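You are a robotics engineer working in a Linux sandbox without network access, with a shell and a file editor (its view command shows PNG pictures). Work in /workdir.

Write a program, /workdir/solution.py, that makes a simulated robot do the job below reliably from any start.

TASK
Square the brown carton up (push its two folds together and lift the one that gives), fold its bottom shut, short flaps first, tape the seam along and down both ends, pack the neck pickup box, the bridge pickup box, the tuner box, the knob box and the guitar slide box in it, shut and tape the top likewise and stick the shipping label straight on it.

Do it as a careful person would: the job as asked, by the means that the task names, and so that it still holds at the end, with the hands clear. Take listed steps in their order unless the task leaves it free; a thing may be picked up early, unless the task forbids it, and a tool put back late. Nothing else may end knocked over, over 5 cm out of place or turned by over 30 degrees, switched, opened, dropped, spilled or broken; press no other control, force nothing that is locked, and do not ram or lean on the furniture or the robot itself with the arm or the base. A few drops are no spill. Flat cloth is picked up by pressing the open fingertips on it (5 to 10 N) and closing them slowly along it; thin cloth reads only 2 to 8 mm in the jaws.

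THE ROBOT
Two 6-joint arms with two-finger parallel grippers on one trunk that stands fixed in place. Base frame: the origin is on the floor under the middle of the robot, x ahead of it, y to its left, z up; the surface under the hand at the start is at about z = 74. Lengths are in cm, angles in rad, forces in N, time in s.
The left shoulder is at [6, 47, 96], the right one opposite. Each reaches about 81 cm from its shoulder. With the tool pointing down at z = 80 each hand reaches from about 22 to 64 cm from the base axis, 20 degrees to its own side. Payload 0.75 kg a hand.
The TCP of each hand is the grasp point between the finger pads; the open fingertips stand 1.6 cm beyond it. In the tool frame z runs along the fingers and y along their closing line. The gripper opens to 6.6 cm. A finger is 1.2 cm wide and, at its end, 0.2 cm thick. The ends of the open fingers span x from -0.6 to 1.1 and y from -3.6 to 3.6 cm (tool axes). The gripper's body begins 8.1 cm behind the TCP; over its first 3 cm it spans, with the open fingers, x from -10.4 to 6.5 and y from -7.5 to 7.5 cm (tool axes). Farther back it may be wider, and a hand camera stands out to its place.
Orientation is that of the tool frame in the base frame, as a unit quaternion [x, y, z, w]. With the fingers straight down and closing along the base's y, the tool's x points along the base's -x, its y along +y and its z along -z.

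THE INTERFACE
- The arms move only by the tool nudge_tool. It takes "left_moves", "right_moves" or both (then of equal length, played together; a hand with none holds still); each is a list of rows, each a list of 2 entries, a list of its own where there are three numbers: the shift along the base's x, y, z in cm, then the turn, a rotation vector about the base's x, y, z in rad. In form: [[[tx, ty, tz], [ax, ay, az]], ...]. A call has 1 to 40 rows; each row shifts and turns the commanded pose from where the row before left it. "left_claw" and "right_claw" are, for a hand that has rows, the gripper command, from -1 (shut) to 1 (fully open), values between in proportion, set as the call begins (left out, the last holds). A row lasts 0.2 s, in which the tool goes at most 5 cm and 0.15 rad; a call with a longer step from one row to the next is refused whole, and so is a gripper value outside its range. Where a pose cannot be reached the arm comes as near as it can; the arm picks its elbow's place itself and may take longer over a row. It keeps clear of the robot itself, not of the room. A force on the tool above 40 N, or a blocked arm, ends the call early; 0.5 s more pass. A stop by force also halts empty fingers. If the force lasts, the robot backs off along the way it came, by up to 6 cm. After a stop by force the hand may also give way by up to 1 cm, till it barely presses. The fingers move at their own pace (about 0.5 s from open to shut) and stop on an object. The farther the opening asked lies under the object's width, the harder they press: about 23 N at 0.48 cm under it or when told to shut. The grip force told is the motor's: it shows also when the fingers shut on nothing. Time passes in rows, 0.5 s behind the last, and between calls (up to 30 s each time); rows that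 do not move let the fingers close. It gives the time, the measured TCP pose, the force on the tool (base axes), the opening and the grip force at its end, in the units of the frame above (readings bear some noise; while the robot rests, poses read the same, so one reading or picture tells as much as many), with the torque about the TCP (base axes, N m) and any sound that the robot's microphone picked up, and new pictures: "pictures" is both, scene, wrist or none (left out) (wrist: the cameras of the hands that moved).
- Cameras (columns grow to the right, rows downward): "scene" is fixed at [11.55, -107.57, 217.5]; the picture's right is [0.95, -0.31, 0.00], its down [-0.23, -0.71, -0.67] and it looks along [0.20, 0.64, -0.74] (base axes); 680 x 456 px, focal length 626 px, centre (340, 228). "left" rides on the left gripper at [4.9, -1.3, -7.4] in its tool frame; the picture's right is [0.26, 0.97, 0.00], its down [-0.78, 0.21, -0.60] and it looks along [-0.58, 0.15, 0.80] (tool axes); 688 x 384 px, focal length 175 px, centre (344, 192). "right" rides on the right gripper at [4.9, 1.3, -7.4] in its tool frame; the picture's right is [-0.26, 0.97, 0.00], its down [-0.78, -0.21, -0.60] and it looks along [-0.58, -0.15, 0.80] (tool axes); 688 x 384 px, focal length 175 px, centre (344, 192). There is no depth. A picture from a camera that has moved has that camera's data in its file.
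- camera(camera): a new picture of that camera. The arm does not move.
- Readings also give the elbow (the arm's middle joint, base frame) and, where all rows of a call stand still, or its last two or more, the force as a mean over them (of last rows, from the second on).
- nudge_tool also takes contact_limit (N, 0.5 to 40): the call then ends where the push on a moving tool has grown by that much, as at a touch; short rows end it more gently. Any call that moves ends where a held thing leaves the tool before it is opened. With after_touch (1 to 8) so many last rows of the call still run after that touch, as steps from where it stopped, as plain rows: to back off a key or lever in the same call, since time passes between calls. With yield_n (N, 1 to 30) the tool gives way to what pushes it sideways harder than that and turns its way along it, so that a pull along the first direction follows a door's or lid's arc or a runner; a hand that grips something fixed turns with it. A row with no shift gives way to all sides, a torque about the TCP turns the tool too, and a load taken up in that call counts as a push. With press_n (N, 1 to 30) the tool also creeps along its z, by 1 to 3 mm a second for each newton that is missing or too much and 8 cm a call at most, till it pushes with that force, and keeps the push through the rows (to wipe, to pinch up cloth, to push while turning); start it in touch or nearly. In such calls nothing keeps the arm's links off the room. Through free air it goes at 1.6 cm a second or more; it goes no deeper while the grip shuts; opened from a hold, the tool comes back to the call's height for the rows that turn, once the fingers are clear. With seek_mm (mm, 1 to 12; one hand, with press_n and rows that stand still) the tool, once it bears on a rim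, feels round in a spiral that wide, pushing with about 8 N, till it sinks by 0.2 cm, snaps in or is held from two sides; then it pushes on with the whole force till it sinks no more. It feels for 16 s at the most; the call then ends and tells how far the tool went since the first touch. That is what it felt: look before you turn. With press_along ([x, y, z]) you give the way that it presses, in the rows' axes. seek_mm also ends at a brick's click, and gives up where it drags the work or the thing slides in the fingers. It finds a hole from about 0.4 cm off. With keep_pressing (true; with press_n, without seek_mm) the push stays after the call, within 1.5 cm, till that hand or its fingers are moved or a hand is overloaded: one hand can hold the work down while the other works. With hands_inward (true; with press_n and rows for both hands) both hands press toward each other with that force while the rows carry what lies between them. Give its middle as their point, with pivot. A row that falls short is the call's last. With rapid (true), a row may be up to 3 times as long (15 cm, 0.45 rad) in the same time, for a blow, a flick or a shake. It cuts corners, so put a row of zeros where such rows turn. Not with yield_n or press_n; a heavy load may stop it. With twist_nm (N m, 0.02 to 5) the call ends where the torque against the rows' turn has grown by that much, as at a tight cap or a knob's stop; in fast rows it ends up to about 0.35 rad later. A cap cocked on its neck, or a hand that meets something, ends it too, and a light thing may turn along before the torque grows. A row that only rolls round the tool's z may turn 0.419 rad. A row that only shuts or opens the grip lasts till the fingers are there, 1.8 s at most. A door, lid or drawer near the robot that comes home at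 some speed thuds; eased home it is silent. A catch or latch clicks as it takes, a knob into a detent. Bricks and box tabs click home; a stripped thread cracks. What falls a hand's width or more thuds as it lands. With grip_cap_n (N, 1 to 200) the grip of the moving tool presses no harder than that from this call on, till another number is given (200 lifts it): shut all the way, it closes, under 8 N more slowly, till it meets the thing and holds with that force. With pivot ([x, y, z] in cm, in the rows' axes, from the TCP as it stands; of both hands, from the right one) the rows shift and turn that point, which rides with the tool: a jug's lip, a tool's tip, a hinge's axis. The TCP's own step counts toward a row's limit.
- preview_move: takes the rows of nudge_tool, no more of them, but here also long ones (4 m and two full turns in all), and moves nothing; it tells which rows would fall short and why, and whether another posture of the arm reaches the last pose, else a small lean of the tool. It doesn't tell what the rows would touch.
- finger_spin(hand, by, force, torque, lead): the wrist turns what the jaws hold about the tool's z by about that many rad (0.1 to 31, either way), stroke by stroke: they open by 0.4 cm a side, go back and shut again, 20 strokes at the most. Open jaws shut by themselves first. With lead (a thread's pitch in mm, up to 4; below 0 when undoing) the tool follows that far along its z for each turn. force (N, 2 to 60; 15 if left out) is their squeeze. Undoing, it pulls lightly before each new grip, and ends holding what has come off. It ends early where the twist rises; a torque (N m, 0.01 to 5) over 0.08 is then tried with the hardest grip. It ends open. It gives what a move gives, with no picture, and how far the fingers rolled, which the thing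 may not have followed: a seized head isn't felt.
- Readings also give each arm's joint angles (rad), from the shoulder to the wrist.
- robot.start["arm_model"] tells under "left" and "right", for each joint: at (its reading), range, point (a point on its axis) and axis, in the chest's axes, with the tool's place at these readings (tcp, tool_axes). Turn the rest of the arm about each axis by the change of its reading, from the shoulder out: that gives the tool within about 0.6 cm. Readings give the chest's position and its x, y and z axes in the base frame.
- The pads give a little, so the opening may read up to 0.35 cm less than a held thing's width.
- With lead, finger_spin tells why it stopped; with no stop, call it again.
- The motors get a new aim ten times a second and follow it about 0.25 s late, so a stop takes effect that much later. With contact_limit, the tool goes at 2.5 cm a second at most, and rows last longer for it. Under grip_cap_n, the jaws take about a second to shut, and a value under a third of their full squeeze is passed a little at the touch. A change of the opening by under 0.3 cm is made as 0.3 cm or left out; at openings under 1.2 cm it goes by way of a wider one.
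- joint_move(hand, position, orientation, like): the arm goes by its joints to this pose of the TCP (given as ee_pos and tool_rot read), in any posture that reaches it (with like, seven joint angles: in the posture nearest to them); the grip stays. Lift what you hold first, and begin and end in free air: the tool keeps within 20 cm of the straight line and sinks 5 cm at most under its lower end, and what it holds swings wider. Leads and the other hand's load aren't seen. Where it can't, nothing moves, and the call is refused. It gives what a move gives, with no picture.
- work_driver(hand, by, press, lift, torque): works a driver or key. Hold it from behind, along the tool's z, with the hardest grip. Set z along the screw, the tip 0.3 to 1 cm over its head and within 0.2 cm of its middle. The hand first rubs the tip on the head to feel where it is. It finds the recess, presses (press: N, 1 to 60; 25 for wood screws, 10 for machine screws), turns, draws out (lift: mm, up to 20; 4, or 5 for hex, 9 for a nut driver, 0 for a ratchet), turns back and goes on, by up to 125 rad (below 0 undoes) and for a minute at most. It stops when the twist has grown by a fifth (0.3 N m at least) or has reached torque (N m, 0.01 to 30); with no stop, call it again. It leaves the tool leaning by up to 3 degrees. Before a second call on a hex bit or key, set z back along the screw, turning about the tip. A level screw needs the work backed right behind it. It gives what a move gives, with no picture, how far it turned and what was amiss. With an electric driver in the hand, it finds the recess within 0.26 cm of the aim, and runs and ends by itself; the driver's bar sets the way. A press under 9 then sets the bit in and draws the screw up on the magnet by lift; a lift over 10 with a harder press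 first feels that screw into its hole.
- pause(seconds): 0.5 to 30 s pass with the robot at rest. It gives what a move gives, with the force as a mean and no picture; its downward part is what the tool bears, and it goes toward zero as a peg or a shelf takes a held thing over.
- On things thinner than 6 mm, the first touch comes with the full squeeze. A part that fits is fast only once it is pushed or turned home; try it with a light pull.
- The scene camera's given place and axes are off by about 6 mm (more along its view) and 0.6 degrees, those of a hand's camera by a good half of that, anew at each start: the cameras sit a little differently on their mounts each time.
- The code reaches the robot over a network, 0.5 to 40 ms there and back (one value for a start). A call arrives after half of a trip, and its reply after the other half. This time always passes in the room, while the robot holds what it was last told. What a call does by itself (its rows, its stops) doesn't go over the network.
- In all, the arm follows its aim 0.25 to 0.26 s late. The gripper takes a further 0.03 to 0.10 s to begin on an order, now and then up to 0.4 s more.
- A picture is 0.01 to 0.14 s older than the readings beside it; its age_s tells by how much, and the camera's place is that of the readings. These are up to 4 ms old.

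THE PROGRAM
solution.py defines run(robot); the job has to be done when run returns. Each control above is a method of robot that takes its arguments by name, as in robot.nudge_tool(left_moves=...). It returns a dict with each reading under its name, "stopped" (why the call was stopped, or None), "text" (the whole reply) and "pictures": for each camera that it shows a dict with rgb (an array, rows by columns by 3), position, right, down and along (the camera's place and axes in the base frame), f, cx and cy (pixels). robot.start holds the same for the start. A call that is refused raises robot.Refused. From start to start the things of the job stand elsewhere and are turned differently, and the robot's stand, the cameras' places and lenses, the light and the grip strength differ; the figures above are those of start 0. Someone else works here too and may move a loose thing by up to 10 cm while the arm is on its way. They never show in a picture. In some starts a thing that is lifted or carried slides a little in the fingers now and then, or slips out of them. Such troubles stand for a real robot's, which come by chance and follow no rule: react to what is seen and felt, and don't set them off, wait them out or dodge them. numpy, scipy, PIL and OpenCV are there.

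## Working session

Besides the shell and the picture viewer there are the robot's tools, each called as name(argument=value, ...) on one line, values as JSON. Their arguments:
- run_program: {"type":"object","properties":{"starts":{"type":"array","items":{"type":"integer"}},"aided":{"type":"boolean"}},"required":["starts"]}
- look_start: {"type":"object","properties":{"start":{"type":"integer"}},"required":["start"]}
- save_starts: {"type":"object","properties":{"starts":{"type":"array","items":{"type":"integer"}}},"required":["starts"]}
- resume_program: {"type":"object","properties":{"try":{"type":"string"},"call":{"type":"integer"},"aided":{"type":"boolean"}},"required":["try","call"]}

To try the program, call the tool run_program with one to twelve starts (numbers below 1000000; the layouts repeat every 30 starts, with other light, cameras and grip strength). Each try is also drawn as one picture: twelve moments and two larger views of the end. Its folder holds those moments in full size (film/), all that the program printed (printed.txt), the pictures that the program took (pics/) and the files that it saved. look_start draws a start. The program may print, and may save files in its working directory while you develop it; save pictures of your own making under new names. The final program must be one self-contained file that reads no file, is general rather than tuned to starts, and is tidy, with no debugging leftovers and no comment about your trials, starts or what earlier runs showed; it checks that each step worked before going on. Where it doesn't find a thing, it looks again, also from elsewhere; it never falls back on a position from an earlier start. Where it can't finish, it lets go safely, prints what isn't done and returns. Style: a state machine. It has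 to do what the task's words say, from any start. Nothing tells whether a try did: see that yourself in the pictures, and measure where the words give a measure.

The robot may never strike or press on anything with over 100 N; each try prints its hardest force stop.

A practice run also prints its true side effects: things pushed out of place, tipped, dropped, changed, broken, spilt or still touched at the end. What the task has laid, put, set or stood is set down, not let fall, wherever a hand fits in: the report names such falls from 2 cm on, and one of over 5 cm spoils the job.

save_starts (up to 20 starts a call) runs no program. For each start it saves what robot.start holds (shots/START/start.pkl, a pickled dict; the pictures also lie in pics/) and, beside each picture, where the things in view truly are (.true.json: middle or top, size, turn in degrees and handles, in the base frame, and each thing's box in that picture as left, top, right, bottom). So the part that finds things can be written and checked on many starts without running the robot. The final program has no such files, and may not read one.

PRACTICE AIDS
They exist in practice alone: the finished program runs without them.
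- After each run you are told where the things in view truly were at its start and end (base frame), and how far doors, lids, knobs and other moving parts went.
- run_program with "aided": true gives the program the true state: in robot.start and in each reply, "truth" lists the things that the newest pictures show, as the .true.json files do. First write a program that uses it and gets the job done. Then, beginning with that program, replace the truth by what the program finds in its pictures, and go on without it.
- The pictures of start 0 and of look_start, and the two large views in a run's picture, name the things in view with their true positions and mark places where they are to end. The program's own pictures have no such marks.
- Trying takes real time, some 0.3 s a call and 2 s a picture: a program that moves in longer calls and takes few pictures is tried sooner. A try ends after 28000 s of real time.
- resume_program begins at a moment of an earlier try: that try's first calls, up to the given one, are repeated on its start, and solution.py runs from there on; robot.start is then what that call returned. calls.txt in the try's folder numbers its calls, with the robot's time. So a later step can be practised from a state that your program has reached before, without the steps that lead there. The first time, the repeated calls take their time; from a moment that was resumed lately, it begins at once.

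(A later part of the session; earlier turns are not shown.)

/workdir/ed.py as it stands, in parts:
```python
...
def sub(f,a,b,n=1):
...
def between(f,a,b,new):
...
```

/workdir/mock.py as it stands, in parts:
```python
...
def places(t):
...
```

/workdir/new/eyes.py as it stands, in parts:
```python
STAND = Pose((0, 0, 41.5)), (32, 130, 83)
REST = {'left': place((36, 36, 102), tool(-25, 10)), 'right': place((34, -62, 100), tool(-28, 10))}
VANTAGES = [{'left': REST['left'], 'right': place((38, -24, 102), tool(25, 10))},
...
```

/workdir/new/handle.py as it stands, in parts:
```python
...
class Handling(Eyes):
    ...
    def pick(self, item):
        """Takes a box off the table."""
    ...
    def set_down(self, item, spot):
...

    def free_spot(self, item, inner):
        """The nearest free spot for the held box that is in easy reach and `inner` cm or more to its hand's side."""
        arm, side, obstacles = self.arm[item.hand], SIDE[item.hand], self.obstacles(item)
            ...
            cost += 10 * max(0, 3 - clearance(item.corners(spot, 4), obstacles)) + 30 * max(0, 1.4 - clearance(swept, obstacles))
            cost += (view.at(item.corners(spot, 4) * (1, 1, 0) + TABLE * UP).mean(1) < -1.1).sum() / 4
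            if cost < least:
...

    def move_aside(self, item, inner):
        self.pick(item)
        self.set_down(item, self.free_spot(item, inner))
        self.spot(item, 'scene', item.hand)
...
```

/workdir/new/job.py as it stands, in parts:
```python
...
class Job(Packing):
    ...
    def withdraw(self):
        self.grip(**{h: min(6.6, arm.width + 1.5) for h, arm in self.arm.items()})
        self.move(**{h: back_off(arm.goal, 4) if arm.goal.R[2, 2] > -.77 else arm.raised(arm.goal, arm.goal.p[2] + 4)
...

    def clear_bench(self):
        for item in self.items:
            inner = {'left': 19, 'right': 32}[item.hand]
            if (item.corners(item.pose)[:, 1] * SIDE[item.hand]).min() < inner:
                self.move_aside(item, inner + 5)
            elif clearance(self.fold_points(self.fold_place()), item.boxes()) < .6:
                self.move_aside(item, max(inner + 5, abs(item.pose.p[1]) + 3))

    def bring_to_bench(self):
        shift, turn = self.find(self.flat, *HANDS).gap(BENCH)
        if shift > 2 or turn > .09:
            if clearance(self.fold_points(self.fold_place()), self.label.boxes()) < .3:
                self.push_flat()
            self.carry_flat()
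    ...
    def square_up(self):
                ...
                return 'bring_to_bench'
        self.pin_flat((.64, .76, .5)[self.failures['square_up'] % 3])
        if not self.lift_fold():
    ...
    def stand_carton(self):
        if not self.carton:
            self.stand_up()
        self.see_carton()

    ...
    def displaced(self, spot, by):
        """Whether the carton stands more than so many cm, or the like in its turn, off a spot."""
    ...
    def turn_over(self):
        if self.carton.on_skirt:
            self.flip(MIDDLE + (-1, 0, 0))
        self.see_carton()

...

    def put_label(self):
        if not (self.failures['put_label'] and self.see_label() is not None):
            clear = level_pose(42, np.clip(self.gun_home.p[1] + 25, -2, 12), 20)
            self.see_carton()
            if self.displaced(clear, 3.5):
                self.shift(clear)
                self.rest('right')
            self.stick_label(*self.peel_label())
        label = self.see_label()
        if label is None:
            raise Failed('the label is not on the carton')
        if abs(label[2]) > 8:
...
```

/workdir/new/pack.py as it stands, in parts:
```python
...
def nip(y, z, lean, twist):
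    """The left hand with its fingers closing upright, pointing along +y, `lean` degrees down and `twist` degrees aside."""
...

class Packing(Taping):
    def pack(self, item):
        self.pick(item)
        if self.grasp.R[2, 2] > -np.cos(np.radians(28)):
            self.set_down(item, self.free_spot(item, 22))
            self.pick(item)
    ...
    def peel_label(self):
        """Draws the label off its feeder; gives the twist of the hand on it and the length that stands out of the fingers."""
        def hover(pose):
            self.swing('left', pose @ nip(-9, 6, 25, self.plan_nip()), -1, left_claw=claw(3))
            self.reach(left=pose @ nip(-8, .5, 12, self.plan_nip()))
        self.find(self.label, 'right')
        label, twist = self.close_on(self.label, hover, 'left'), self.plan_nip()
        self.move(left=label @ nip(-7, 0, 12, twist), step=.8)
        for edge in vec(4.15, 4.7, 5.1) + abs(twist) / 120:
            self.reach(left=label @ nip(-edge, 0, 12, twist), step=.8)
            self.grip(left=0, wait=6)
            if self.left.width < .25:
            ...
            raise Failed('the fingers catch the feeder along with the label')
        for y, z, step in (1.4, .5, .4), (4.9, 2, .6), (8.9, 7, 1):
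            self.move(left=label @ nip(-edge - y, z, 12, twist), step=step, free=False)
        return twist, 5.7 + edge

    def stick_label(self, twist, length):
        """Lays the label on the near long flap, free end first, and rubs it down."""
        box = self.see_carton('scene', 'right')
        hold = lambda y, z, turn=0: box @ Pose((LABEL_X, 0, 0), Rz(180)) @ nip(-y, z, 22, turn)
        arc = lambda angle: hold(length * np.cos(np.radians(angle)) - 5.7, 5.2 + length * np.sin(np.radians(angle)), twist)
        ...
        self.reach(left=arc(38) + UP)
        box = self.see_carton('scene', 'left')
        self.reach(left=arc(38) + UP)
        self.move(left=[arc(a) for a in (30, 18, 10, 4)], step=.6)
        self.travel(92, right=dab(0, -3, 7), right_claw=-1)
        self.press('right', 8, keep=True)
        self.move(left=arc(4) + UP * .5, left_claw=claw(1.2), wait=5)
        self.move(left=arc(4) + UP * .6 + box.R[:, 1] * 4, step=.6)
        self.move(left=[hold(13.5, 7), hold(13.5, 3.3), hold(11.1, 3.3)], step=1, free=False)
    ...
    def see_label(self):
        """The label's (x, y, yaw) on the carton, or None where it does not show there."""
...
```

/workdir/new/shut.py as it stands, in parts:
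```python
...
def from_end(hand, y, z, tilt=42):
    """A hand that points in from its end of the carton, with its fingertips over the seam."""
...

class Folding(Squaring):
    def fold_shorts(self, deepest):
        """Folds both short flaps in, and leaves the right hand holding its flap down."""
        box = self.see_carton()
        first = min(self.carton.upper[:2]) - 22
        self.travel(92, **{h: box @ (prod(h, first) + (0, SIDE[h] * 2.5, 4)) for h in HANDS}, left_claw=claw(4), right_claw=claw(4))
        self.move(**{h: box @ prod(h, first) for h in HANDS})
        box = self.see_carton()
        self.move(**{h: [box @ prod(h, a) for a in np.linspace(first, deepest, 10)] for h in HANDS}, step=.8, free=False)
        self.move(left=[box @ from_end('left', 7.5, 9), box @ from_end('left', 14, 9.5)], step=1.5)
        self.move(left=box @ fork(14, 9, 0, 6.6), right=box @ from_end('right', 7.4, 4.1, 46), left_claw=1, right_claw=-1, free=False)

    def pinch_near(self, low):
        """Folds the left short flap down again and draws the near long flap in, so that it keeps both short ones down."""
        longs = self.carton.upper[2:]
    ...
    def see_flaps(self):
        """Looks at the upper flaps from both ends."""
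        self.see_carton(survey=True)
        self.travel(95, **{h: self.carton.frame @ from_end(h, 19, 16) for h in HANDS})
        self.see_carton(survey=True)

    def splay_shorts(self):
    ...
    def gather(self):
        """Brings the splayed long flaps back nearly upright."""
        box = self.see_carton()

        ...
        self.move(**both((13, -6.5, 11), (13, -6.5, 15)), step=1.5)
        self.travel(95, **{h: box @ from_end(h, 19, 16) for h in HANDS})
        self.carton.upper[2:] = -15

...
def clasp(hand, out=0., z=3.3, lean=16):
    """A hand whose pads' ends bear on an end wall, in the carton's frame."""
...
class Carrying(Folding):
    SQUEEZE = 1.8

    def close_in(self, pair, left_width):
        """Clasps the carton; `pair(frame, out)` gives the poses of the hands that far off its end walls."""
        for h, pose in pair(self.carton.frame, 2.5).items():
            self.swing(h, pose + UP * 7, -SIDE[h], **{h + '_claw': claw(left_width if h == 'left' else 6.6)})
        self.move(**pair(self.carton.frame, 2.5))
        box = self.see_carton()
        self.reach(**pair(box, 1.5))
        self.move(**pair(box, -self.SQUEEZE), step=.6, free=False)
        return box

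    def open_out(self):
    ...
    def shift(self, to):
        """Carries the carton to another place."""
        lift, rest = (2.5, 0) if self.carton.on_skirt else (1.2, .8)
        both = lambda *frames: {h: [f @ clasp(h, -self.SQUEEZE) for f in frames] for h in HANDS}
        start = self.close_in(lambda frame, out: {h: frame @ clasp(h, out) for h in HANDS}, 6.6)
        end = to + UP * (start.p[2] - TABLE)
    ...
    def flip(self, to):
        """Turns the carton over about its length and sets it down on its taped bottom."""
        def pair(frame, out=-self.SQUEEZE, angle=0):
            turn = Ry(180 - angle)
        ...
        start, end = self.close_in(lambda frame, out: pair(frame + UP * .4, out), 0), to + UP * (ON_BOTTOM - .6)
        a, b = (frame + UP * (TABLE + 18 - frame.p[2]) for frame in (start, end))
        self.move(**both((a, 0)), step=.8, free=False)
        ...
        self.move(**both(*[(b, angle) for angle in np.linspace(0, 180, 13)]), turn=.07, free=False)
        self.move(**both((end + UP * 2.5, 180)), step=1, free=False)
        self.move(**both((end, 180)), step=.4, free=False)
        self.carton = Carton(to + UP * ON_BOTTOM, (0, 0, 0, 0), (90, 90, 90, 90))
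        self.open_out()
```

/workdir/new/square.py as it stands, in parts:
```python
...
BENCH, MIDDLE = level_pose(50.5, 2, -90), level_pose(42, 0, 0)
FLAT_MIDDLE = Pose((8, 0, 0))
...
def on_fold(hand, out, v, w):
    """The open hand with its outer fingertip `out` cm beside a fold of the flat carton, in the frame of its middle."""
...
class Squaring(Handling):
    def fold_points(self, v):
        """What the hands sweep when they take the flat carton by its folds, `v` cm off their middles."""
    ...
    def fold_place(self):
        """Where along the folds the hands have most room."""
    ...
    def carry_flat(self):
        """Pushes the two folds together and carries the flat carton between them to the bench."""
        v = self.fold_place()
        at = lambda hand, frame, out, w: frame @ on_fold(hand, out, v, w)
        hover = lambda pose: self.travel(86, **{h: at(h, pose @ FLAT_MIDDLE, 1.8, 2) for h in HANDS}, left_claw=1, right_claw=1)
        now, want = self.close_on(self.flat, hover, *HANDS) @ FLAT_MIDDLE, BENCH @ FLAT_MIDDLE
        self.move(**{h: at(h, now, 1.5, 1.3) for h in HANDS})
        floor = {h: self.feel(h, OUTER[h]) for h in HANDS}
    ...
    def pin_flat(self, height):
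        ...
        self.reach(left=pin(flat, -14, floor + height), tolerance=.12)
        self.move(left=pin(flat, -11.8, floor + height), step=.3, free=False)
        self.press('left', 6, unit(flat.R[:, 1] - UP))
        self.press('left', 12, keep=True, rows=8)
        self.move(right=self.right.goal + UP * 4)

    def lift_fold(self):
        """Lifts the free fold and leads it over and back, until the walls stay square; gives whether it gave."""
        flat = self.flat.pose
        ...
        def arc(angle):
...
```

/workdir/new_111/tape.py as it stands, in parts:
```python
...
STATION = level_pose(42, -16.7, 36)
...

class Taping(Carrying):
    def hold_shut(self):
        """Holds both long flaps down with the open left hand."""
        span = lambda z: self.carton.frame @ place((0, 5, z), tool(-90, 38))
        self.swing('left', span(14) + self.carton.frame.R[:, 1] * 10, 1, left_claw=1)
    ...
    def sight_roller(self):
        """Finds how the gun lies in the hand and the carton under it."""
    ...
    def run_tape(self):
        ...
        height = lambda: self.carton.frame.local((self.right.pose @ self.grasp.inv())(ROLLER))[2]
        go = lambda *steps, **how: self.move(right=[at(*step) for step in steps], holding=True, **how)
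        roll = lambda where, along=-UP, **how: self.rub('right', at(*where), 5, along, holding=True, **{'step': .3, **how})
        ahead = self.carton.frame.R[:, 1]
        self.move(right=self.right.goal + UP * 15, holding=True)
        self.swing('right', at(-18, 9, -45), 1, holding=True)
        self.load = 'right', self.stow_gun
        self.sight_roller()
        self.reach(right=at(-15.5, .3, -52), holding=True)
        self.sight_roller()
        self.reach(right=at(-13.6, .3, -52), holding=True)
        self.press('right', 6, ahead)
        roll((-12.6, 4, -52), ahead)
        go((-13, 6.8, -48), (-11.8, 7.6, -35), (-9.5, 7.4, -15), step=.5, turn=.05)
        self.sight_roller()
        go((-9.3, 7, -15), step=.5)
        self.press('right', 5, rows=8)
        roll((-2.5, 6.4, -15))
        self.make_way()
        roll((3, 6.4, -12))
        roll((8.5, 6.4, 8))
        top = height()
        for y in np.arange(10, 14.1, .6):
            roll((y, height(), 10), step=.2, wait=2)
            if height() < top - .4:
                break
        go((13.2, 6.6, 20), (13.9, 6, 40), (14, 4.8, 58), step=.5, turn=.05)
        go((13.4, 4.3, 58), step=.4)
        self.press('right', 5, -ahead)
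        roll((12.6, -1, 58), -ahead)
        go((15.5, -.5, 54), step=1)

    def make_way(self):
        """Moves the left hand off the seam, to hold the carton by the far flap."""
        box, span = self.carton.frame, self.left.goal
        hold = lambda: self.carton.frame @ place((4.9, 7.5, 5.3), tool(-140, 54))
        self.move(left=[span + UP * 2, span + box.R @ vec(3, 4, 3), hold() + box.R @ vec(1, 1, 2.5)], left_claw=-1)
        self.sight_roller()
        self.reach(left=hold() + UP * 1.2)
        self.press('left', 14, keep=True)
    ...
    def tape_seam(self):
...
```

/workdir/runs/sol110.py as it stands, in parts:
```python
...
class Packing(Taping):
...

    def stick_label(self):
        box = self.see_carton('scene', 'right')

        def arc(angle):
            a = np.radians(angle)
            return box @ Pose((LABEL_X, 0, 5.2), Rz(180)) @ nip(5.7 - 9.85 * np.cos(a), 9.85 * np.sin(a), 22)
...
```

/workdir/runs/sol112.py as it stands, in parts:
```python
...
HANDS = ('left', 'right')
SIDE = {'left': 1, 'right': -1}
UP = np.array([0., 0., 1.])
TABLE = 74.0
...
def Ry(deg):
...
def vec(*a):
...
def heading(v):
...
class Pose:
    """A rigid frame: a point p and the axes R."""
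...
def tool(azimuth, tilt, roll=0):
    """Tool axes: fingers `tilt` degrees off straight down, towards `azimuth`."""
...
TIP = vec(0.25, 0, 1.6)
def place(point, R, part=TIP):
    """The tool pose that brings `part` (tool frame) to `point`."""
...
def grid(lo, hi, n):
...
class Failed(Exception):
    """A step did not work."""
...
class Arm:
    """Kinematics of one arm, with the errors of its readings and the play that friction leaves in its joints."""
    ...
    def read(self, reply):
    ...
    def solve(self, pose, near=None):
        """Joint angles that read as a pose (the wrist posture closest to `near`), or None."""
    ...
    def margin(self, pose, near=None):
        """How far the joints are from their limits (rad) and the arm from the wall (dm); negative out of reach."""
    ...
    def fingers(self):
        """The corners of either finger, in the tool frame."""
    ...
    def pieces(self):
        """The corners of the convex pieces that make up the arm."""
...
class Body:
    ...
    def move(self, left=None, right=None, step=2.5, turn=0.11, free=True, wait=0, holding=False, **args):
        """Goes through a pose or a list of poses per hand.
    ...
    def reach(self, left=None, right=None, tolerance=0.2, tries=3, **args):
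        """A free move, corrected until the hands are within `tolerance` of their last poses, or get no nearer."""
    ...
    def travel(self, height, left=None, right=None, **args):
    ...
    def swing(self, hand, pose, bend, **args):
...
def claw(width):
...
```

```bash
cd /workdir; rm -rf new_112; cp -r new new_112; cat ed.py; cat > /tmp/e.py <<'E'
from ed import *
between('tape.py',"        go = lambda *steps, **how","    def make_way(self):",'''        go = lambda *steps, **how: self.move(right=[at(*step) for step in steps], holding=True, **how)
        roll = lambda where, force=5, along=-UP, **how: self.rub('right', at(*where), force, along, holding=True, **{'step': .3, **how})

        def on_wall(side, start, end):
            along = -side * self.carton.frame.R[:, 1]
            for force in 6, 8, 10:
                self.reach(right=at(side * 13.5, start, side * 55 + 3), step=.6, tries=3 * (side < 0), holding=True)
                self.press('right', force, along)
                roll((side * 12.6, end, side * 55 + 3), force - 1, along)
                if 'rip' in self.reply['text']:
                    return
                go((side * 14.3, end, side * 55 + 3), (side * 14.3, start, side * 55 + 3), step=.7)
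            raise Failed('no tape comes off the roll')
        self.move(right=self.right.goal + UP * 15, holding=True)
        self.swing('right', at(-18, 9, -45), 1, holding=True)
        self.load = 'right', self.stow_gun
        self.sight_roller()
        self.reach(right=at(-15.5, .3, -52), holding=True)
        self.sight_roller()
        on_wall(-1, .3, 4)
        go((-13, 6.8, -48), (-11.8, 7.6, -35), (-9.5, 7.4, -12), step=.5, turn=.05)
        self.sight_roller()
        go((-9.3, 7, -10), step=.5)
        self.press('right', 5, rows=8)
        roll((-2.5, 6.4, -2))
        self.make_way()
        roll((8.5, 6.4, 13))
        top = height()
        for y in np.arange(10, 14.1, .6):
            roll((y, height(), 15), step=.2, wait=2)
            if height() < top - .4:
                break
        go((13.2, 6.6, 24), (13.9, 6, 40), (14, 4.8, 58), step=.5, turn=.05)
        on_wall(1, 4.3, -1)
        self.taped = True
        go((15.5, -.5, 54), step=1)

''')
sub('tape.py',"class Taping(Carrying):\n","class Taping(Carrying):\n    taped = False\n\n")
sub('job.py',"""        self.see_carton()
        if self.displaced(STATION, 3.5):
            self.shift(STATION)
        self.tape_seam()
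        if min""","""        self.find_carton()
        if not self.taped:
            if self.displaced(STATION, 3.5):
                self.shift(STATION)
            self.tape_seam()
        self.taped = False
        if min""")
# squeeze
sub('shut.py',"""    SQUEEZE = 1.8

    def close_in(self, pair, left_width):
        \"\"\"Clasps the carton; `pair(frame, out)` gives the poses of the hands that far off its end walls.\"\"\"
        for h, pose in pair(self.carton.frame, 2.5).items():
            self.swing(h, pose + UP * 7, -SIDE[h], **{h + '_claw': claw(left_width if h == 'left' else 6.6)})
        self.move(**pair(self.carton.frame, 2.5))
        box = self.see_carton()
        self.reach(**pair(box, 1.5))
        self.move(**pair(box, -self.SQUEEZE), step=.6, free=False)
        return box
""","""    def squeeze(self, hand):
        \"\"\"How far a hand aims into its end wall: less where the carton is stiff, and least for the stretched left arm.\"\"\"
        return 1.8 if self.carton.on_skirt else 1.2 - .6 * SIDE[hand]

    def close_in(self, hold, left_width):
        \"\"\"Clasps the carton; `hold(hand, out)` is the pose of a hand that far off its end wall, in the carton's frame.\"\"\"
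        for h in HANDS:
            self.swing(h, self.carton.frame @ hold(h, 2.5) + UP * 7, -SIDE[h], **{h + '_claw': claw(left_width if h == 'left' else 6.6)})
        self.move(**{h: self.carton.frame @ hold(h, 2.5) for h in HANDS})
        box = self.see_carton()
        self.reach(**{h: box @ hold(h, 1.5) for h in HANDS})
        self.move(**{h: box @ hold(h, -self.squeeze(h)) for h in HANDS}, step=.5, free=False)
        return box
""")
sub('shut.py',"[f @ clasp(h, -self.SQUEEZE) for f in frames]","[f @ clasp(h, -self.squeeze(h)) for f in frames]")
sub('shut.py',"self.close_in(lambda frame, out: {h: frame @ clasp(h, out) for h in HANDS}, 6.6)","self.close_in(clasp, 6.6)")
between('shut.py',"        def pair(frame, out=-self.SQUEEZE","        a, b = (frame + UP * (TABLE + 18",'''        def hold(hand, out, angle=0):
            turn = Ry(180 - angle)
            if hand == 'left':
                return clasp(hand, out, 0, np.interp(angle, (0, 180), (9, 14))) + turn @ vec(0, 0, 3)
            return Pose(R=turn) @ clasp(hand, out, 1.3, np.interp(angle, (0, 90, 180), (-16, -6, 16)))
        both = lambda *steps: {h: [frame @ hold(h, -self.squeeze(h), angle) for frame, angle in steps] for h in HANDS}
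        start, end = self.close_in(lambda hand, out: hold(hand, out) + UP * .4, 0), to + UP * (ON_BOTTOM - .6)
''')
# finding the carton
sub('shut.py','''        self.see_carton(survey=True)
        self.travel(95, **{h: self.carton.frame @ from_end(h, 19, 16) for h in HANDS})
        self.see_carton(survey=True)
''','''        self.find_carton(survey=True)
        self.travel(95, **{h: self.carton.frame @ from_end(h, 19, 16) for h in HANDS})
        self.see_carton(survey=True)
''')
sub('shut.py','''class Folding(Squaring):
    def fold_shorts(self, deepest):
        """Folds both short flaps in, and leaves the right hand holding its flap down."""
        box = self.see_carton()
''','''class Folding(Squaring):
    def find_carton(self, **how):
        """Looks for the upright carton from where the free hands are, then from its ends, then from other places."""
        for vantage in [None, {h: self.carton.frame @ from_end(h, 19, 18) for h in HANDS}] + VANTAGES:
            if vantage:
                self.rest(at=vantage)
            with suppress(Failed):
                return self.see_carton(**how)
        raise Failed('the carton is not to be found')

    def fold_shorts(self, deepest):
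        """Folds both short flaps in, and leaves the right hand holding its flap down."""
        box = self.find_carton()
''')
sub('shut.py','''nearly upright."""
        box = self.see_carton()''','''nearly upright."""
        box = self.find_carton()''')
sub('job.py',"""            self.stand_up()
        self.see_carton()""","""            self.stand_up()
        self.find_carton()""")
sub('job.py',"""        if self.carton.on_skirt:
            self.flip(MIDDLE + (-1, 0, 0))
        self.see_carton()""","""        if self.failures['turn_over']:
            self.find_carton()
        if self.carton.on_skirt:
            self.flip(MIDDLE + (-1, 0, 0))""")
E
python3 /tmp/e.py; grep -n "def between" -A8 ed.py | head -0
```

```text
import os
os.chdir('/workdir/new')
def sub(f,a,b,n=1):
    s=open(f).read(); assert s.count(a)>=1,(f,a); assert n!=1 or s.count(a)==1,(f,a,s.count(a)); open(f,'w').write(s.replace(a,b))
def between(f,a,b,new):
    s=open(f).read(); i=s.index(a); j=s.index(b,i) if b else len(s); open(f,'w').write(s[:i]+new+s[j:])
```

```bash
cd /workdir; cat > /tmp/e.py <<'E'
from ed import *
between('shut.py',"    def find_carton(self","    def fold_shorts(",'''    def to_ends(self):
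        self.rest(at={h: self.carton.frame @ from_end(h, 19, 16) for h in HANDS})

    def find_carton(self, **how):
        """Looks for the upright carton from where the free hands are; failing that from other places, and then from its ends."""
        for vantage in [None] + VANTAGES:
            if vantage:
                self.rest(at=vantage)
            with suppress(Failed):
                box = self.see_carton(**how)
                if not vantage:
                    return box
                break
        self.to_ends()
        return self.see_carton(**how)

''')
sub('shut.py',"        self.travel(95, **{h: self.carton.frame @ from_end(h, 19, 16) for h in HANDS})\n        self.see_carton(survey=True)","        self.to_ends()\n        self.see_carton(survey=True)")
sub('shut.py',"        self.travel(95, **{h: box @ from_end(h, 19, 16) for h in HANDS})\n","        self.to_ends()\n")
between('shut.py',"        self.move(**both((end + UP * 2.5, 180))",None,'''        self.carton = Carton(to + UP * ON_BOTTOM, (0, 0, 0, 0), (90, 90, 90, 90))
        self.move(**lowered[0], step=1, free=False)
        self.move(**lowered[1], step=.4, free=False)
        self.open_out()
''')
sub('shut.py','''        self.carton = Carton(to + UP * ON_BOTTOM, (0, 0, 0, 0), (90, 90, 90, 90))
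        self.move(**lowered[0], step=1, free=False)
        self.move(**lowered[1], step=.4, free=False)
''','''        down = both((end, 180))
        self.move(**both((end + UP * 2.5, 180)), step=1, free=False)
        self.carton = Carton(to + UP * ON_BOTTOM, (0, 0, 0, 0), (90, 90, 90, 90))
        self.move(**down, step=.4, free=False)
''')
# label
sub('pack.py',"class Packing(Taping):\n",'''class Packing(Taping):
    """`nipped` tells, while the left hand holds the label, its twist on it and the length that stands out of its fingers."""
    nipped = None

''')
sub('pack.py','''"""Draws the label off its feeder; gives the twist of the hand on it and the length that stands out of the fingers."""''','''"""Draws the label off its feeder."""''')
sub('pack.py',"""        for y, z, step in (1.4, .5, .4), (4.9, 2, .6), (8.9, 7, 1):
            self.move(left=label @ nip(-edge - y, z, 12, twist), step=step, free=False)
        return twist, 5.7 + edge
""","""        for y, z, step in (1.4, .5, .4), (4.9, 2, .6), (8.9, 7, 1):
            self.move(left=label @ nip(-edge - y, z, 12, twist), step=step, free=False)
        self.nipped = twist, 5.7 + edge
""")
sub('pack.py','''    def stick_label(self, twist, length):
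        """Lays the label on the near long flap, free end first, and rubs it down."""
        box = self.see_carton('scene', 'right')
''','''    def stick_label(self):
        """Lays the label on the near long flap, free end first, and rubs it down."""
        self.rest('right', at={'right': self.carton.frame @ from_end('right', 19, 14)})
        box, (twist, length) = self.see_carton('scene', 'right'), self.nipped
''')
sub('pack.py',"""        box = self.see_carton('scene', 'left')
        self.reach(left=arc(38) + UP)""","""        box = self.see_carton()
        self.reach(left=arc(38) + UP)""")
sub('pack.py',"""        self.press('right', 8, keep=True)
""","""        self.press('right', 8, keep=True)
        self.nipped = None
""")
sub('pack.py',"""        box = self.see_carton()
        body = self.carton.shape""","""        box = self.find_carton()
        body = self.carton.shape""")
between('job.py',"    def put_label(self):","        label = self.see_label()",'''    def put_label(self):
        if not self.nipped and not (self.failures['put_label'] and self.see_label() is not None):
            clear = level_pose(42, np.clip(self.gun_home.p[1] + 25, -2, 12), 20)
            self.find_carton()
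            if self.displaced(clear, 3.5):
                self.shift(clear)
            self.rest('right')
            self.peel_label()
        if self.nipped:
            self.stick_label()
''')
sub('job.py',"""        self.grip(**{h: min(6.6, arm.width + 1.5) for h, arm in self.arm.items()})""","""        self.grip(**{h: min(6.6, arm.width + 1.5) for h, arm in self.arm.items() if not (self.nipped and arm is self.left)})""")
# bench
sub('handle.py',"def free_spot(self, item, inner):","def free_spot(self, item, inner, shunned=None):")
sub('handle.py','''"""The nearest free spot for the held box that is in easy reach and `inner` cm or more to its hand's side."""''','''"""The nearest free spot for the held box: in easy reach, `inner` cm or more to its hand's side, off the `shunned` points."""''')
sub('handle.py',"""            cost += (view.at(""","""            cost += 0 if shunned is None else 10 * max(0, 2.5 - clearance(shunned, [(spot, item.size)]))
            cost += (view.at(""")
sub('handle.py',"""    def move_aside(self, item, inner):
        self.pick(item)
        self.set_down(item, self.free_spot(item, inner))""","""    def move_aside(self, item, inner, shunned):
        self.pick(item)
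        self.set_down(item, self.free_spot(item, inner, shunned))""")
between('job.py',"    def clear_bench(self):","        shift, turn = self.find(self.flat",'''    def clear_bench(self):
        for item in self.items * 2:
            inner, hands = {'left': 19, 'right': 32}[item.hand], self.fold_points(self.fold_place())
            if (item.corners(item.pose)[:, 1] * SIDE[item.hand]).min() < inner or clearance(hands, item.boxes()) < .6:
                self.move_aside(item, inner + 5, hands)

    def bring_to_bench(self):
        if self.failures['bring_to_bench']:
            for thing in [self.flat] + self.items:
                self.find(thing, *HANDS)
            self.rest()
            self.clear_bench()
''')
sub('square.py',"""        v = self.fold_place()
        at = lambda hand, frame, out, w: frame @ on_fold(hand, out, v, w)
        hover = lambda pose: self.travel(86, **{h: at(h, pose @ FLAT_MIDDLE, 1.8, 2) for h in HANDS}, left_claw=1, right_claw=1)
        now, want = self.close_on(self.flat, hover, *HANDS) @ FLAT_MIDDLE, BENCH @ FLAT_MIDDLE
""","""        def hover(pose):
            v = self.fold_place()
            if clearance(self.fold_points(v), self.obstacles(self.flat)) < -.5:
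                raise Failed('there is no room for the hands beside the folds')
            self.travel(86, **{h: pose @ FLAT_MIDDLE @ on_fold(h, 1.8, v, 2) for h in HANDS}, left_claw=1, right_claw=1)
            return v
        now, want, v = self.close_on(self.flat, hover, *HANDS) @ FLAT_MIDDLE, BENCH @ FLAT_MIDDLE, None
        at = lambda hand, frame, out, w: frame @ on_fold(hand, out, v, w)
""")
E
python3 /tmp/e.py; grep -n "def carry_flat" -A16 new/square.py
```

```text
42:    def carry_flat(self):
43-        """Pushes the two folds together and carries the flat carton between them to the bench."""
44-        def hover(pose):
45-            v = self.fold_place()
46-            if clearance(self.fold_points(v), self.obstacles(self.flat)) < -.5:
47-                raise Failed('there is no room for the hands beside the folds')
48-            self.travel(86, **{h: pose @ FLAT_MIDDLE @ on_fold(h, 1.8, v, 2) for h in HANDS}, left_claw=1, right_claw=1)
49-            return v
50-        now, want, v = self.close_on(self.flat, hover, *HANDS) @ FLAT_MIDDLE, BENCH @ FLAT_MIDDLE, None
51-        at = lambda hand, frame, out, w: frame @ on_fold(hand, out, v, w)
52-        self.move(**{h: at(h, now, 1.5, 1.3) for h in HANDS})
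53-        floor = {h: self.feel(h, OUTER[h]) for h in HANDS}
54-        if max(floor.values()) > 1.8:
55-            raise Failed('something lies beside the folds')
56-        both = lambda frames, out, w: {h: [at(h, f, out, floor[h] + w) for f in frames] for h in HANDS}
57-        self.press('left', 5, rows=3, keep=True)
58-        self.move(right=at('right', now, 1.5, floor['right'] + .35))
```

```bash
cd /workdir; cat > /tmp/e.py <<'E'
from ed import *
between('square.py',"        def hover(pose):\n            v = self.fold_place()","        self.move(**{h: at(h, now, 1.5, 1.3)",'''        def hover(pose):
            v = self.fold_place()
            if clearance(self.fold_points(v), self.obstacles(self.flat)) < -.5:
                raise Failed('there is no room for the hands beside the folds')
            self.travel(86, **{h: pose @ FLAT_MIDDLE @ on_fold(h, 1.8, v, 2) for h in HANDS}, left_claw=1, right_claw=1)
        now, want, v = self.close_on(self.flat, hover, *HANDS) @ FLAT_MIDDLE, BENCH @ FLAT_MIDDLE, self.fold_place()
        at = lambda hand, frame, out, w: frame @ on_fold(hand, out, v, w)
''')
sub('square.py',"pin(flat, -11.8, floor + height)","pin(flat, -11.4, floor + height)")
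sub('square.py',"""        self.press('left', 12, keep=True, rows=8)
        self.move(right=self.right.goal + UP * 4)
""","""        self.press('left', 12, keep=True, rows=8)
        self.move(right=self.right.goal + UP * 4)
        if self.left.pose(TIP)[2] > TABLE + floor + .75:
            raise Failed('the fingertips did not get between the layers')
""")
sub('job.py',"(.64, .76, .5)[self.failures['square_up'] % 3]","(.56, .66, .46)[self.failures['square_up'] % 3]")
E
python3 /tmp/e.py; cat > /tmp/k.py <<'E'
import os,pickle,glob; os.makedirs('/tmp/x',exist_ok=True); os.chdir('/tmp/x')
N={}; exec(''.join(open('/workdir/new/%s.py'%f).read() for f in 'core see things eyes handle square shut tape pack job'.split()),N); globals().update(N)
np.set_printoptions(precision=0,suppress=True,linewidth=200)
arms={h:Arm(h) for h in HANDS}
Ps=[pickle.load(open(f,'rb'))['pictures']['scene'] for f in glob.glob('/workdir/shots/*/start.pkl')]+[pickle.load(open(f,'rb'))['start']['pictures']['scene'] for f in glob.glob('/workdir/runs/11[12]_*/data.pkl')]
V=[View(P,'scene',arms) for P in Ps]; a=arms['right']; a.width=6.6
G=np.vstack([grid((32,-12,78),(52,14,90),5),grid((32,-30,78),(54,-4,90),4),grid((30,20,76),(64,58,76),(7,7,1))]); res=[]
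for x,y,z,t in [(34,-62,100,10)]+list(product((22,28,34),(-62,-68,-74),(92,96),(5,20))):
    pose=place((x,y,z),tool(heading(vec(x-6,y+47)),t)); a.q=a.solve(pose); sh=[]
    for v in V:
        v.open[:]=1; n=len(v.at(G))
        for piece in a.pieces(): v.hide(piece)
        sh.append(100-100*len(v.at(G))/n)
    res.append((np.mean(sh),np.sort(sh)[-4:],x,y,z,t,a.margin(pose)))
print(res[0])
for r in sorted(res,key=lambda r:r[0])[:10]: print(r)
E
python3 /tmp/k.py
```

```text
(np.float64(7.197323373793962), array([21., 47., 77., 93.]), 34, -62, 100, 10, np.float64(0.9792536190846777))
(np.float64(0.9648303765950826), array([ 1.,  1.,  6., 43.]), 22, -62, 92, 20, np.float64(0.5127756744231942))
(np.float64(1.0037348272642392), array([ 3.,  4.,  5., 39.]), 22, -68, 92, 20, np.float64(0.6281008036299243))
(np.float64(1.1826953003423595), array([ 3.,  3., 14., 42.]), 22, -62, 96, 20, np.float64(0.6243446752172166))
(np.float64(1.2371615312791784), array([ 8., 12., 16., 20.]), 22, -74, 92, 20, np.float64(0.7751597613371946))
(np.float64(1.2760659819483349), array([ 4.,  6., 18., 33.]), 22, -62, 92, 5, np.float64(0.6846165358354734))
(np.float64(1.3071895424836601), array([ 3.,  3., 13., 45.]), 22, -68, 96, 20, np.float64(0.7294605229528934))
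(np.float64(1.346093993152817), array([11., 12., 14., 16.]), 22, -74, 92, 5, np.float64(0.9804450189483918))
(np.float64(1.3927793339558048), array([ 5.,  5., 22., 31.]), 28, -62, 92, 20, np.float64(0.6343848758191215))
(np.float64(1.4005602240896355), array([11., 13., 13., 25.]), 22, -74, 96, 20, np.float64(0.8672952365094684))
(np.float64(1.4783691254279492), array([13., 15., 16., 20.]), 22, -68, 92, 5, np.float64(0.8166099906506208))
```

```bash
cd /workdir; python3 - <<'E'
from ed import *
sub('eyes.py',"'right': place((34, -62, 100), tool(-28, 10))","'right': place((26, -64, 95), tool(-40, 20))")
E
./b.sh done 3; for n in 0 10 18; do python3 mock.py $n 2>&1 | tail -8 | cut -c1-200; done
```

```text
mock: near carton right ['fold_flaps:1940', 'fold_shorts:1432'] [ 44.7 -11.8 102.8] 1.1
mock: limit right ['shift:1568', 'open_out:1556'] [ 51.6 -30.2 104.3] [ 0.   0.9  0.7  1.2  2.1 -1.8]
mock: limit right ['tape_seam:1691', 'rest:1030'] [ 51.6 -30.2 104.3] [ 0.   0.9  0.7  1.2  2.1 -1.8]
mock: near tape gun right ['close_on:1045', 'hover:1128'] [ 47.6 -61.2  80.7] 1.3
tape_bottom: no tape comes off the roll
tape_bottom: no tape comes off the roll
END tape_bottom {'square_up': 1, 'tape_bottom': 2}
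mock ok 220 calls 487 s
mock: near carton right ['fold_flaps:1940', 'fold_shorts:1432'] [ 44.7 -11.8 102.8] 1.1
mock: limit right ['shift:1568', 'open_out:1556'] [ 51.6 -30.2 104.3] [ 0.   0.9  0.7  1.2  2.1 -1.8]
mock: limit right ['tape_seam:1691', 'rest:1030'] [ 51.6 -30.2 104.3] [ 0.   0.9  0.7  1.2  2.1 -1.8]
mock: near tape gun right ['close_on:1045', 'hover:1128'] [ 47.6 -61.2  80.7] 1.3
tape_bottom: no tape comes off the roll
tape_bottom: no tape comes off the roll
END tape_bottom {'square_up': 1, 'tape_bottom': 2}
mock ok 222 calls 489 s
mock: near carton right ['fold_flaps:1940', 'fold_shorts:1432'] [ 44.7 -11.8 102.8] 1.1
mock: limit right ['shift:1568', 'open_out:1556'] [ 51.6 -30.2 104.3] [ 0.   0.9  0.7  1.2  2.1 -1.8]
mock: limit right ['tape_seam:1691', 'rest:1030'] [ 51.6 -30.2 104.3] [ 0.   0.9  0.7  1.2  2.1 -1.8]
mock: near tape gun right ['close_on:1045', 'hover:1128'] [ 47.6 -61.2  80.7] 1.3
tape_bottom: no tape comes off the roll
tape_bottom: no tape comes off the roll
END tape_bottom {'square_up': 1, 'tape_bottom': 2}
mock ok 226 calls 490 s
```

```bash
cd /workdir; cat mock.py
```

```text
"""kinematic stand-in for the robot: catches python errors and unreachable poses"""
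import sys,os,pickle,runpy,numpy as np,json,copy
from scipy.spatial.transform import Rotation as Rot
s=int(sys.argv[1]) if len(sys.argv)>1 else 0
st=pickle.load(open(f'/workdir/shots/{s}/start.pkl','rb'))
from tab import things
if len(sys.argv)>2: st['right_ee_pos']=[35,-15,92]
os.chdir('/workdir'); TR=things(s); TR.setdefault('red tape gun',dict(name='red tape gun',centre=[50,-22,76.9],yaw=0,tilt=0,size=[30.7,12.5,5.8],handles=[[40,-24,76]])); TR=list(TR.values())
os.makedirs(f'/tmp/mock{s}',exist_ok=True); os.chdir(f'/tmp/mock{s}')
sys.path.insert(0,'/workdir'); import geo,kin
for h in ('left','right'):
    e=os.environ.get(h[0].upper()+'Q')
    if e:
        A=geo.Arm(h); q=np.array(eval(e)); P=A.forward(q); st[h+'_ee_pos']=P.p.tolist(); st[h+'_tool_rot']=Rot.from_matrix(P.R).as_quat().tolist(); st[h+'_joint angles']=np.insert(q*A.signs,2,0).tolist()
G=runpy.run_path('/workdir/solution.py',init_globals={'MOCK':True})
W=set()
def warn(n,h,k,*a):
    if (n,h,k) not in W: W.add((n,h,k)); import traceback; print('mock:',k,h,[f'{f.name}:{f.lineno}' for f in traceback.extract_stack() if 'solution' in f.filename and f.lineno<N['DEVLINE'] and f.name not in N['SKIP']][-2:],*a)
N=G['run'].__globals__
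class FakeFit:
    def __init__(s,shape,guess,spread,views,errors,bar): s.figures=np.array(guess,float); s.quality=.45; s.merit=9; s.count=99; s.z=np.zeros(1); s.views=[]; shape(s.figures)
    def apply(s): pass
def places(t):
    if t.pose: return [N['figures_of'](t.pose)]
    if t.name=='flat carton': K=N['true_box']({x['name']:x for x in TR})[0]; p=K(-8.15,0,0); return [(p[0],p[1],N['heading'](K.R[:,0]))]
    x=[x for x in TR if x['name'].endswith(t.name)][0]; return [np.array((*x['centre'][:2],x['yaw']))]
N['Fit']=FakeFit; _po=N['Eyes'].pick_out
def pick_out(b,t,v):
    if not t.pose: t.pose=N['level_pose'](*places(t)[0],t.height)
    return _po(b,t,v)
N['Eyes'].pick_out=pick_out; N['Packing'].see_label=lambda b:np.zeros(3); N['likely_places']=lambda *a,**k:[]; N['Eyes'].scan_flaps=lambda b,f:f.figures
_sc=N['Eyes'].see_carton
def see_carton(b,*c,flaps=None,**k):
    b.views=b.look()
    if flaps is not None: b.carton.upper=np.array(flaps,float)
    if flaps==(88,88,49,49) and 'OFF' in os.environ: b.carton.frame=b.carton.frame@N['Pose'](eval(os.environ['OFF'])[:2]+(0,),N['Rz'](eval(os.environ['OFF'])[2]))
    return b.carton.frame
N['Eyes'].see_carton=see_carton; N['Eyes'].see_tube=lambda b,*a,**k:max(a)+1
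N['Body'].clamp=lambda b,h,lo,hi,w:b.grip(**{h:(lo+hi)/2})
if 'HOOK' in os.environ: exec(open(os.environ['HOOK']).read())
N['SETUP']=lambda b:N.__setitem__('_JOB',b)
import traceback
def TRAVEL(): return any(f.name in('swing','travel') for f in traceback.extract_stack())
class R:
    class Refused(Exception): pass
    def __init__(s):
        s.o=dict(st); s.o['truth']=TR; s.start=dict(s.o); s.n=0; s.q={}
    def nudge_tool(s,**k):
        n=0; seq={h:[geo.Pose(s.o[h+'_ee_pos'],Rot.from_quat(s.o[h+'_tool_rot']).as_matrix())] for h in ('left','right')}
        for h in ('left','right'):
            if h+'_claw' in k: s.o[h+'_grip_width']=(k[h+'_claw']+1)*3.3
            if h+'_moves' not in k: continue
            p=np.array(s.o[h+'_ee_pos']);M=Rot.from_quat(s.o[h+'_tool_rot']); n=len(k[h+'_moves']); assert 0<n<=40
            for t,a in k[h+'_moves']:
                assert np.linalg.norm(t)<=5 and np.linalg.norm(a)<=.15,('row',h,t,a)
                p=p+t;M=Rot.from_rotvec(a)*M
                P=geo.Pose(p,M.as_matrix()); seq[h].append(P); A=geo.Arm(h); w=s.o[h+'_grip_width']; q0=s.q.get(h,np.delete(s.o[h+'_joint angles'],2)*A.signs); q=A.joints(P,q0)
                if q is None: warn(s.n,h,'reach',p); continue
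                s.q[h]=q
                if min((q-A.LOW).min(),(A.HIGH-q).min())<.08 or q[2]<.42: warn(s.n,h,'limit',p,q)
                if abs(q-q0).max()>.45: warn(s.n,h,'fast joint',p,q)
                if TRAVEL():
                    b=N['_JOB']; pts=N['Pose'](P.p,P.R)(N['hand_points'](w)); c=b.carton
                    for t in [b.flat,b.gun,b.label]+b.items:
                        if not b.load and N['clearance'](pts,t.boxes())<1.5: warn(s.n,h,'near '+t.name,p,N['clearance'](pts,t.boxes()).round(1))
                    if c:
                        F=c.shape(c.figures()); bx=[(N['Pose'](f[0],np.c_[N['unit'](f[1]),N['unit'](f[2]),N['unit'](np.cross(f[1],f[2]))]),(2*np.linalg.norm(f[1]),2*np.linalg.norm(f[2]),.3)) for f in F]
                        if N['clearance'](pts,bx)<1.5: warn(s.n,h,'near carton',p,N['clearance'](pts,bx).round(1))
                    if pts[:,2].min()<75.5: warn(s.n,h,'near table',p)
                if h=='left' and '_JOB' in N:
                    L=N['_JOB'].left; over=max(N['Pose'](P.p,P.R)(N['HAND_POINTS'])[:,1].max()-.5,L.elbow(q)[1]+6.5)-L.wall
                    if over>0: warn(s.n,h,'wall',p,round(over,1))
                if geo.plat(P,w,16,83)<1.5: warn(s.n,h,'platform',p,geo.plat(P,w,16,83))
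            s.o[h+'_ee_pos']=p.tolist();s.o[h+'_tool_rot']=M.as_quat().tolist()
            A=G['Arm'](h);P=G['Pose'](p,M.as_matrix());q=A.joints(P,np.delete(s.o[h+'_joint angles'],2)*A.signs)
            q=s.q.get(h)
            if q is not None: s.o[h+'_joint angles']=np.insert(q*A.signs,2,0).tolist()
        d=min(kin.dist(*[kin.cloud(h,seq[h][min(i,len(seq[h])-1)],s.o[h+'_grip_width']) for h in seq]) for i in range(0,n+1,2))
        if d<3: warn(s.n,'both','arms',round(d,1))
        s.n+=1;s.o['time_s']+=.5+.2*n; s.o['text']='';s.o['stopped']=None
        return dict(s.o)
    def joint_move(s,hand,position,orientation,like):
        s.o[hand+'_ee_pos']=position; s.o[hand+'_tool_rot']=orientation; s.o[hand+'_joint angles']=like; s.q[hand]=np.delete(like,2)*geo.Arm(hand).signs; s.n+=1; s.o['time_s']+=4
        return dict(s.o)
    def camera(s,camera): return dict(pictures={camera:st['pictures'][camera]},truth=TR,text='')
    def preview_move(s,**k): return dict(text='')
    def pause(s,seconds): return dict(s.o)
r=R();G['run'](r);os.system('grep -A12 CRASH log.txt; grep giving log.txt');print('mock ok',r.n,'calls',round(r.o['time_s']),'s')
```

```bash
cd /workdir; sed -i "s/s.o\['text'\]='';s.o\['stopped'\]/s.o['text']='rip';s.o['stopped']/" mock.py; for n in 0 10 18; do python3 mock.py $n 2>&1 | cut -c1-150 > /tmp/m$n.txt & done; wait; cat /tmp/m0.txt; diff /tmp/m0.txt /tmp/m10.txt | grep '^>'; diff /tmp/m0.txt /tmp/m18.txt | grep '^>'
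```

```text
mock: near table left ['pin_flat:1314', 'close_on:1045'] [34.4 -1.3 76.1]
mock: near flat carton right ['pin_flat:1314', 'close_on:1045'] [52.6 -4.3 77.2] -0.1
mock: near table right ['pin_flat:1314', 'close_on:1045'] [52.6 -4.3 77.2]
square_up: the fingertips did not get between the layers
mock: near carton left ['fold_flaps:1940', 'fold_shorts:1432'] [ 44.7  11.8 102.8] 1.1
mock: near carton right ['fold_flaps:1940', 'fold_shorts:1432'] [ 44.7 -11.8 102.8] 1.1
mock: limit right ['shift:1568', 'open_out:1556'] [ 51.6 -30.2 104.3] [ 0.   0.9  0.7  1.2  2.1 -1.8]
mock: limit right ['tape_seam:1691', 'rest:1030'] [ 51.6 -30.2 104.3] [ 0.   0.9  0.7  1.2  2.1 -1.8]
mock: near tape gun right ['close_on:1045', 'hover:1128'] [ 47.6 -61.2  80.7] 1.3
mock: near tape gun right ['flip:1578', 'close_in:1545'] [ 48.3 -59.5  82.5] 1.4
mock: near carton right ['open_top:1969', 'splay_shorts:1497'] [ 37.  -14.1  93.3] 1.4
mock: near tape gun right ['close_on:1045', 'hover:1128'] [ 47.6 -61.2  80.7] 1.3
mock: near tape gun right ['shift:1562', 'close_in:1545'] [ 48.1 -56.7  80.9] 1.1
mock: limit right ['shift:1562', 'close_in:1546'] [ 51.2 -29.3  83.1] [ 0.   1.2  0.9  1.   1.9 -2.2]
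mock: limit right ['shift:1562', 'close_in:1548'] [ 50.4 -28.6  81.9] [ 0.1  1.2  0.9  1.   1.9 -2.3]
mock: near carton right ['put_label:2000', 'stick_label:1799'] [39.6 -1.4 87.6] 1.2
END done {'square_up': 1, 'pack_boxes': 0}
mock ok 415 calls 948 s
> mock: limit left ['move_aside:1237', 'pick:1201'] [61.3 17.4 76.7] [-0.4  1.1  0.7 -0.2  1.2  1.2]
> mock: limit left ['move_aside:1237', 'pick:1202'] [61.3 17.2 75.7] [-0.4  1.2  0.6 -0.2  1.2  1.2]
> mock: near table left ['close_on:1045', 'hover:1289'] [39.2 25.2 78.1]
> mock: near carton right ['put_label:2000', 'stick_label:1799'] [39.6 -4.3 87.5] 1.2
> mock ok 414 calls 949 s
> mock: near table left ['close_on:1045', 'hover:1289'] [42.8 25.1 78.1]
> mock: near carton right ['put_label:2000', 'stick_label:1799'] [39.6  0.6 87.6] 1.2
> mock ok 417 calls 950 s
```

```bash
cd /workdir; cp solution.py /tmp/cur.py; cp runs/sol112.py solution.py; python3 mock.py 0 2>&1 | cut -c1-150 | tail -12; cp /tmp/cur.py solution.py
```

```text
mock: limit right ['shift:1544', 'open_out:1532'] [ 51.6 -30.2 104.3] [ 0.   0.9  0.7  1.2  2.1 -1.8]
mock: limit right ['tape_seam:1658', 'rest:1030'] [ 51.6 -30.2 104.3] [ 0.   0.9  0.7  1.2  2.1 -1.8]
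mock: near tape gun right ['close_on:1045', 'hover:1128'] [ 47.6 -61.2  80.6] 1.3
mock: near tape gun right ['flip:1554', 'close_in:1521'] [ 48.3 -59.5  82.5] 1.4
mock: near carton right ['open_top:1925', 'splay_shorts:1475'] [ 37.  -14.1  93.3] 1.4
mock: near tape gun right ['close_on:1045', 'hover:1128'] [ 47.6 -61.2  80.6] 1.3
mock: near tape gun right ['shift:1538', 'close_in:1521'] [ 48.1 -56.7  80.9] 1.1
mock: limit right ['shift:1538', 'close_in:1522'] [ 51.2 -29.3  83.1] [ 0.   1.2  0.9  1.   1.9 -2.2]
mock: limit right ['shift:1538', 'close_in:1524'] [ 50.4 -28.6  81.9] [ 0.1  1.2  0.9  1.   1.9 -2.3]
mock: near carton right ['put_label:1954', 'stick_label:1762'] [39.6 -1.1 87.4] 1.1
END done {'pack_boxes': 0}
mock ok 419 calls 959 s
```

```bash
cd /workdir; ./b.sh done 3; cp solution.py runs/sol113.py
```

```text
(no output)
```

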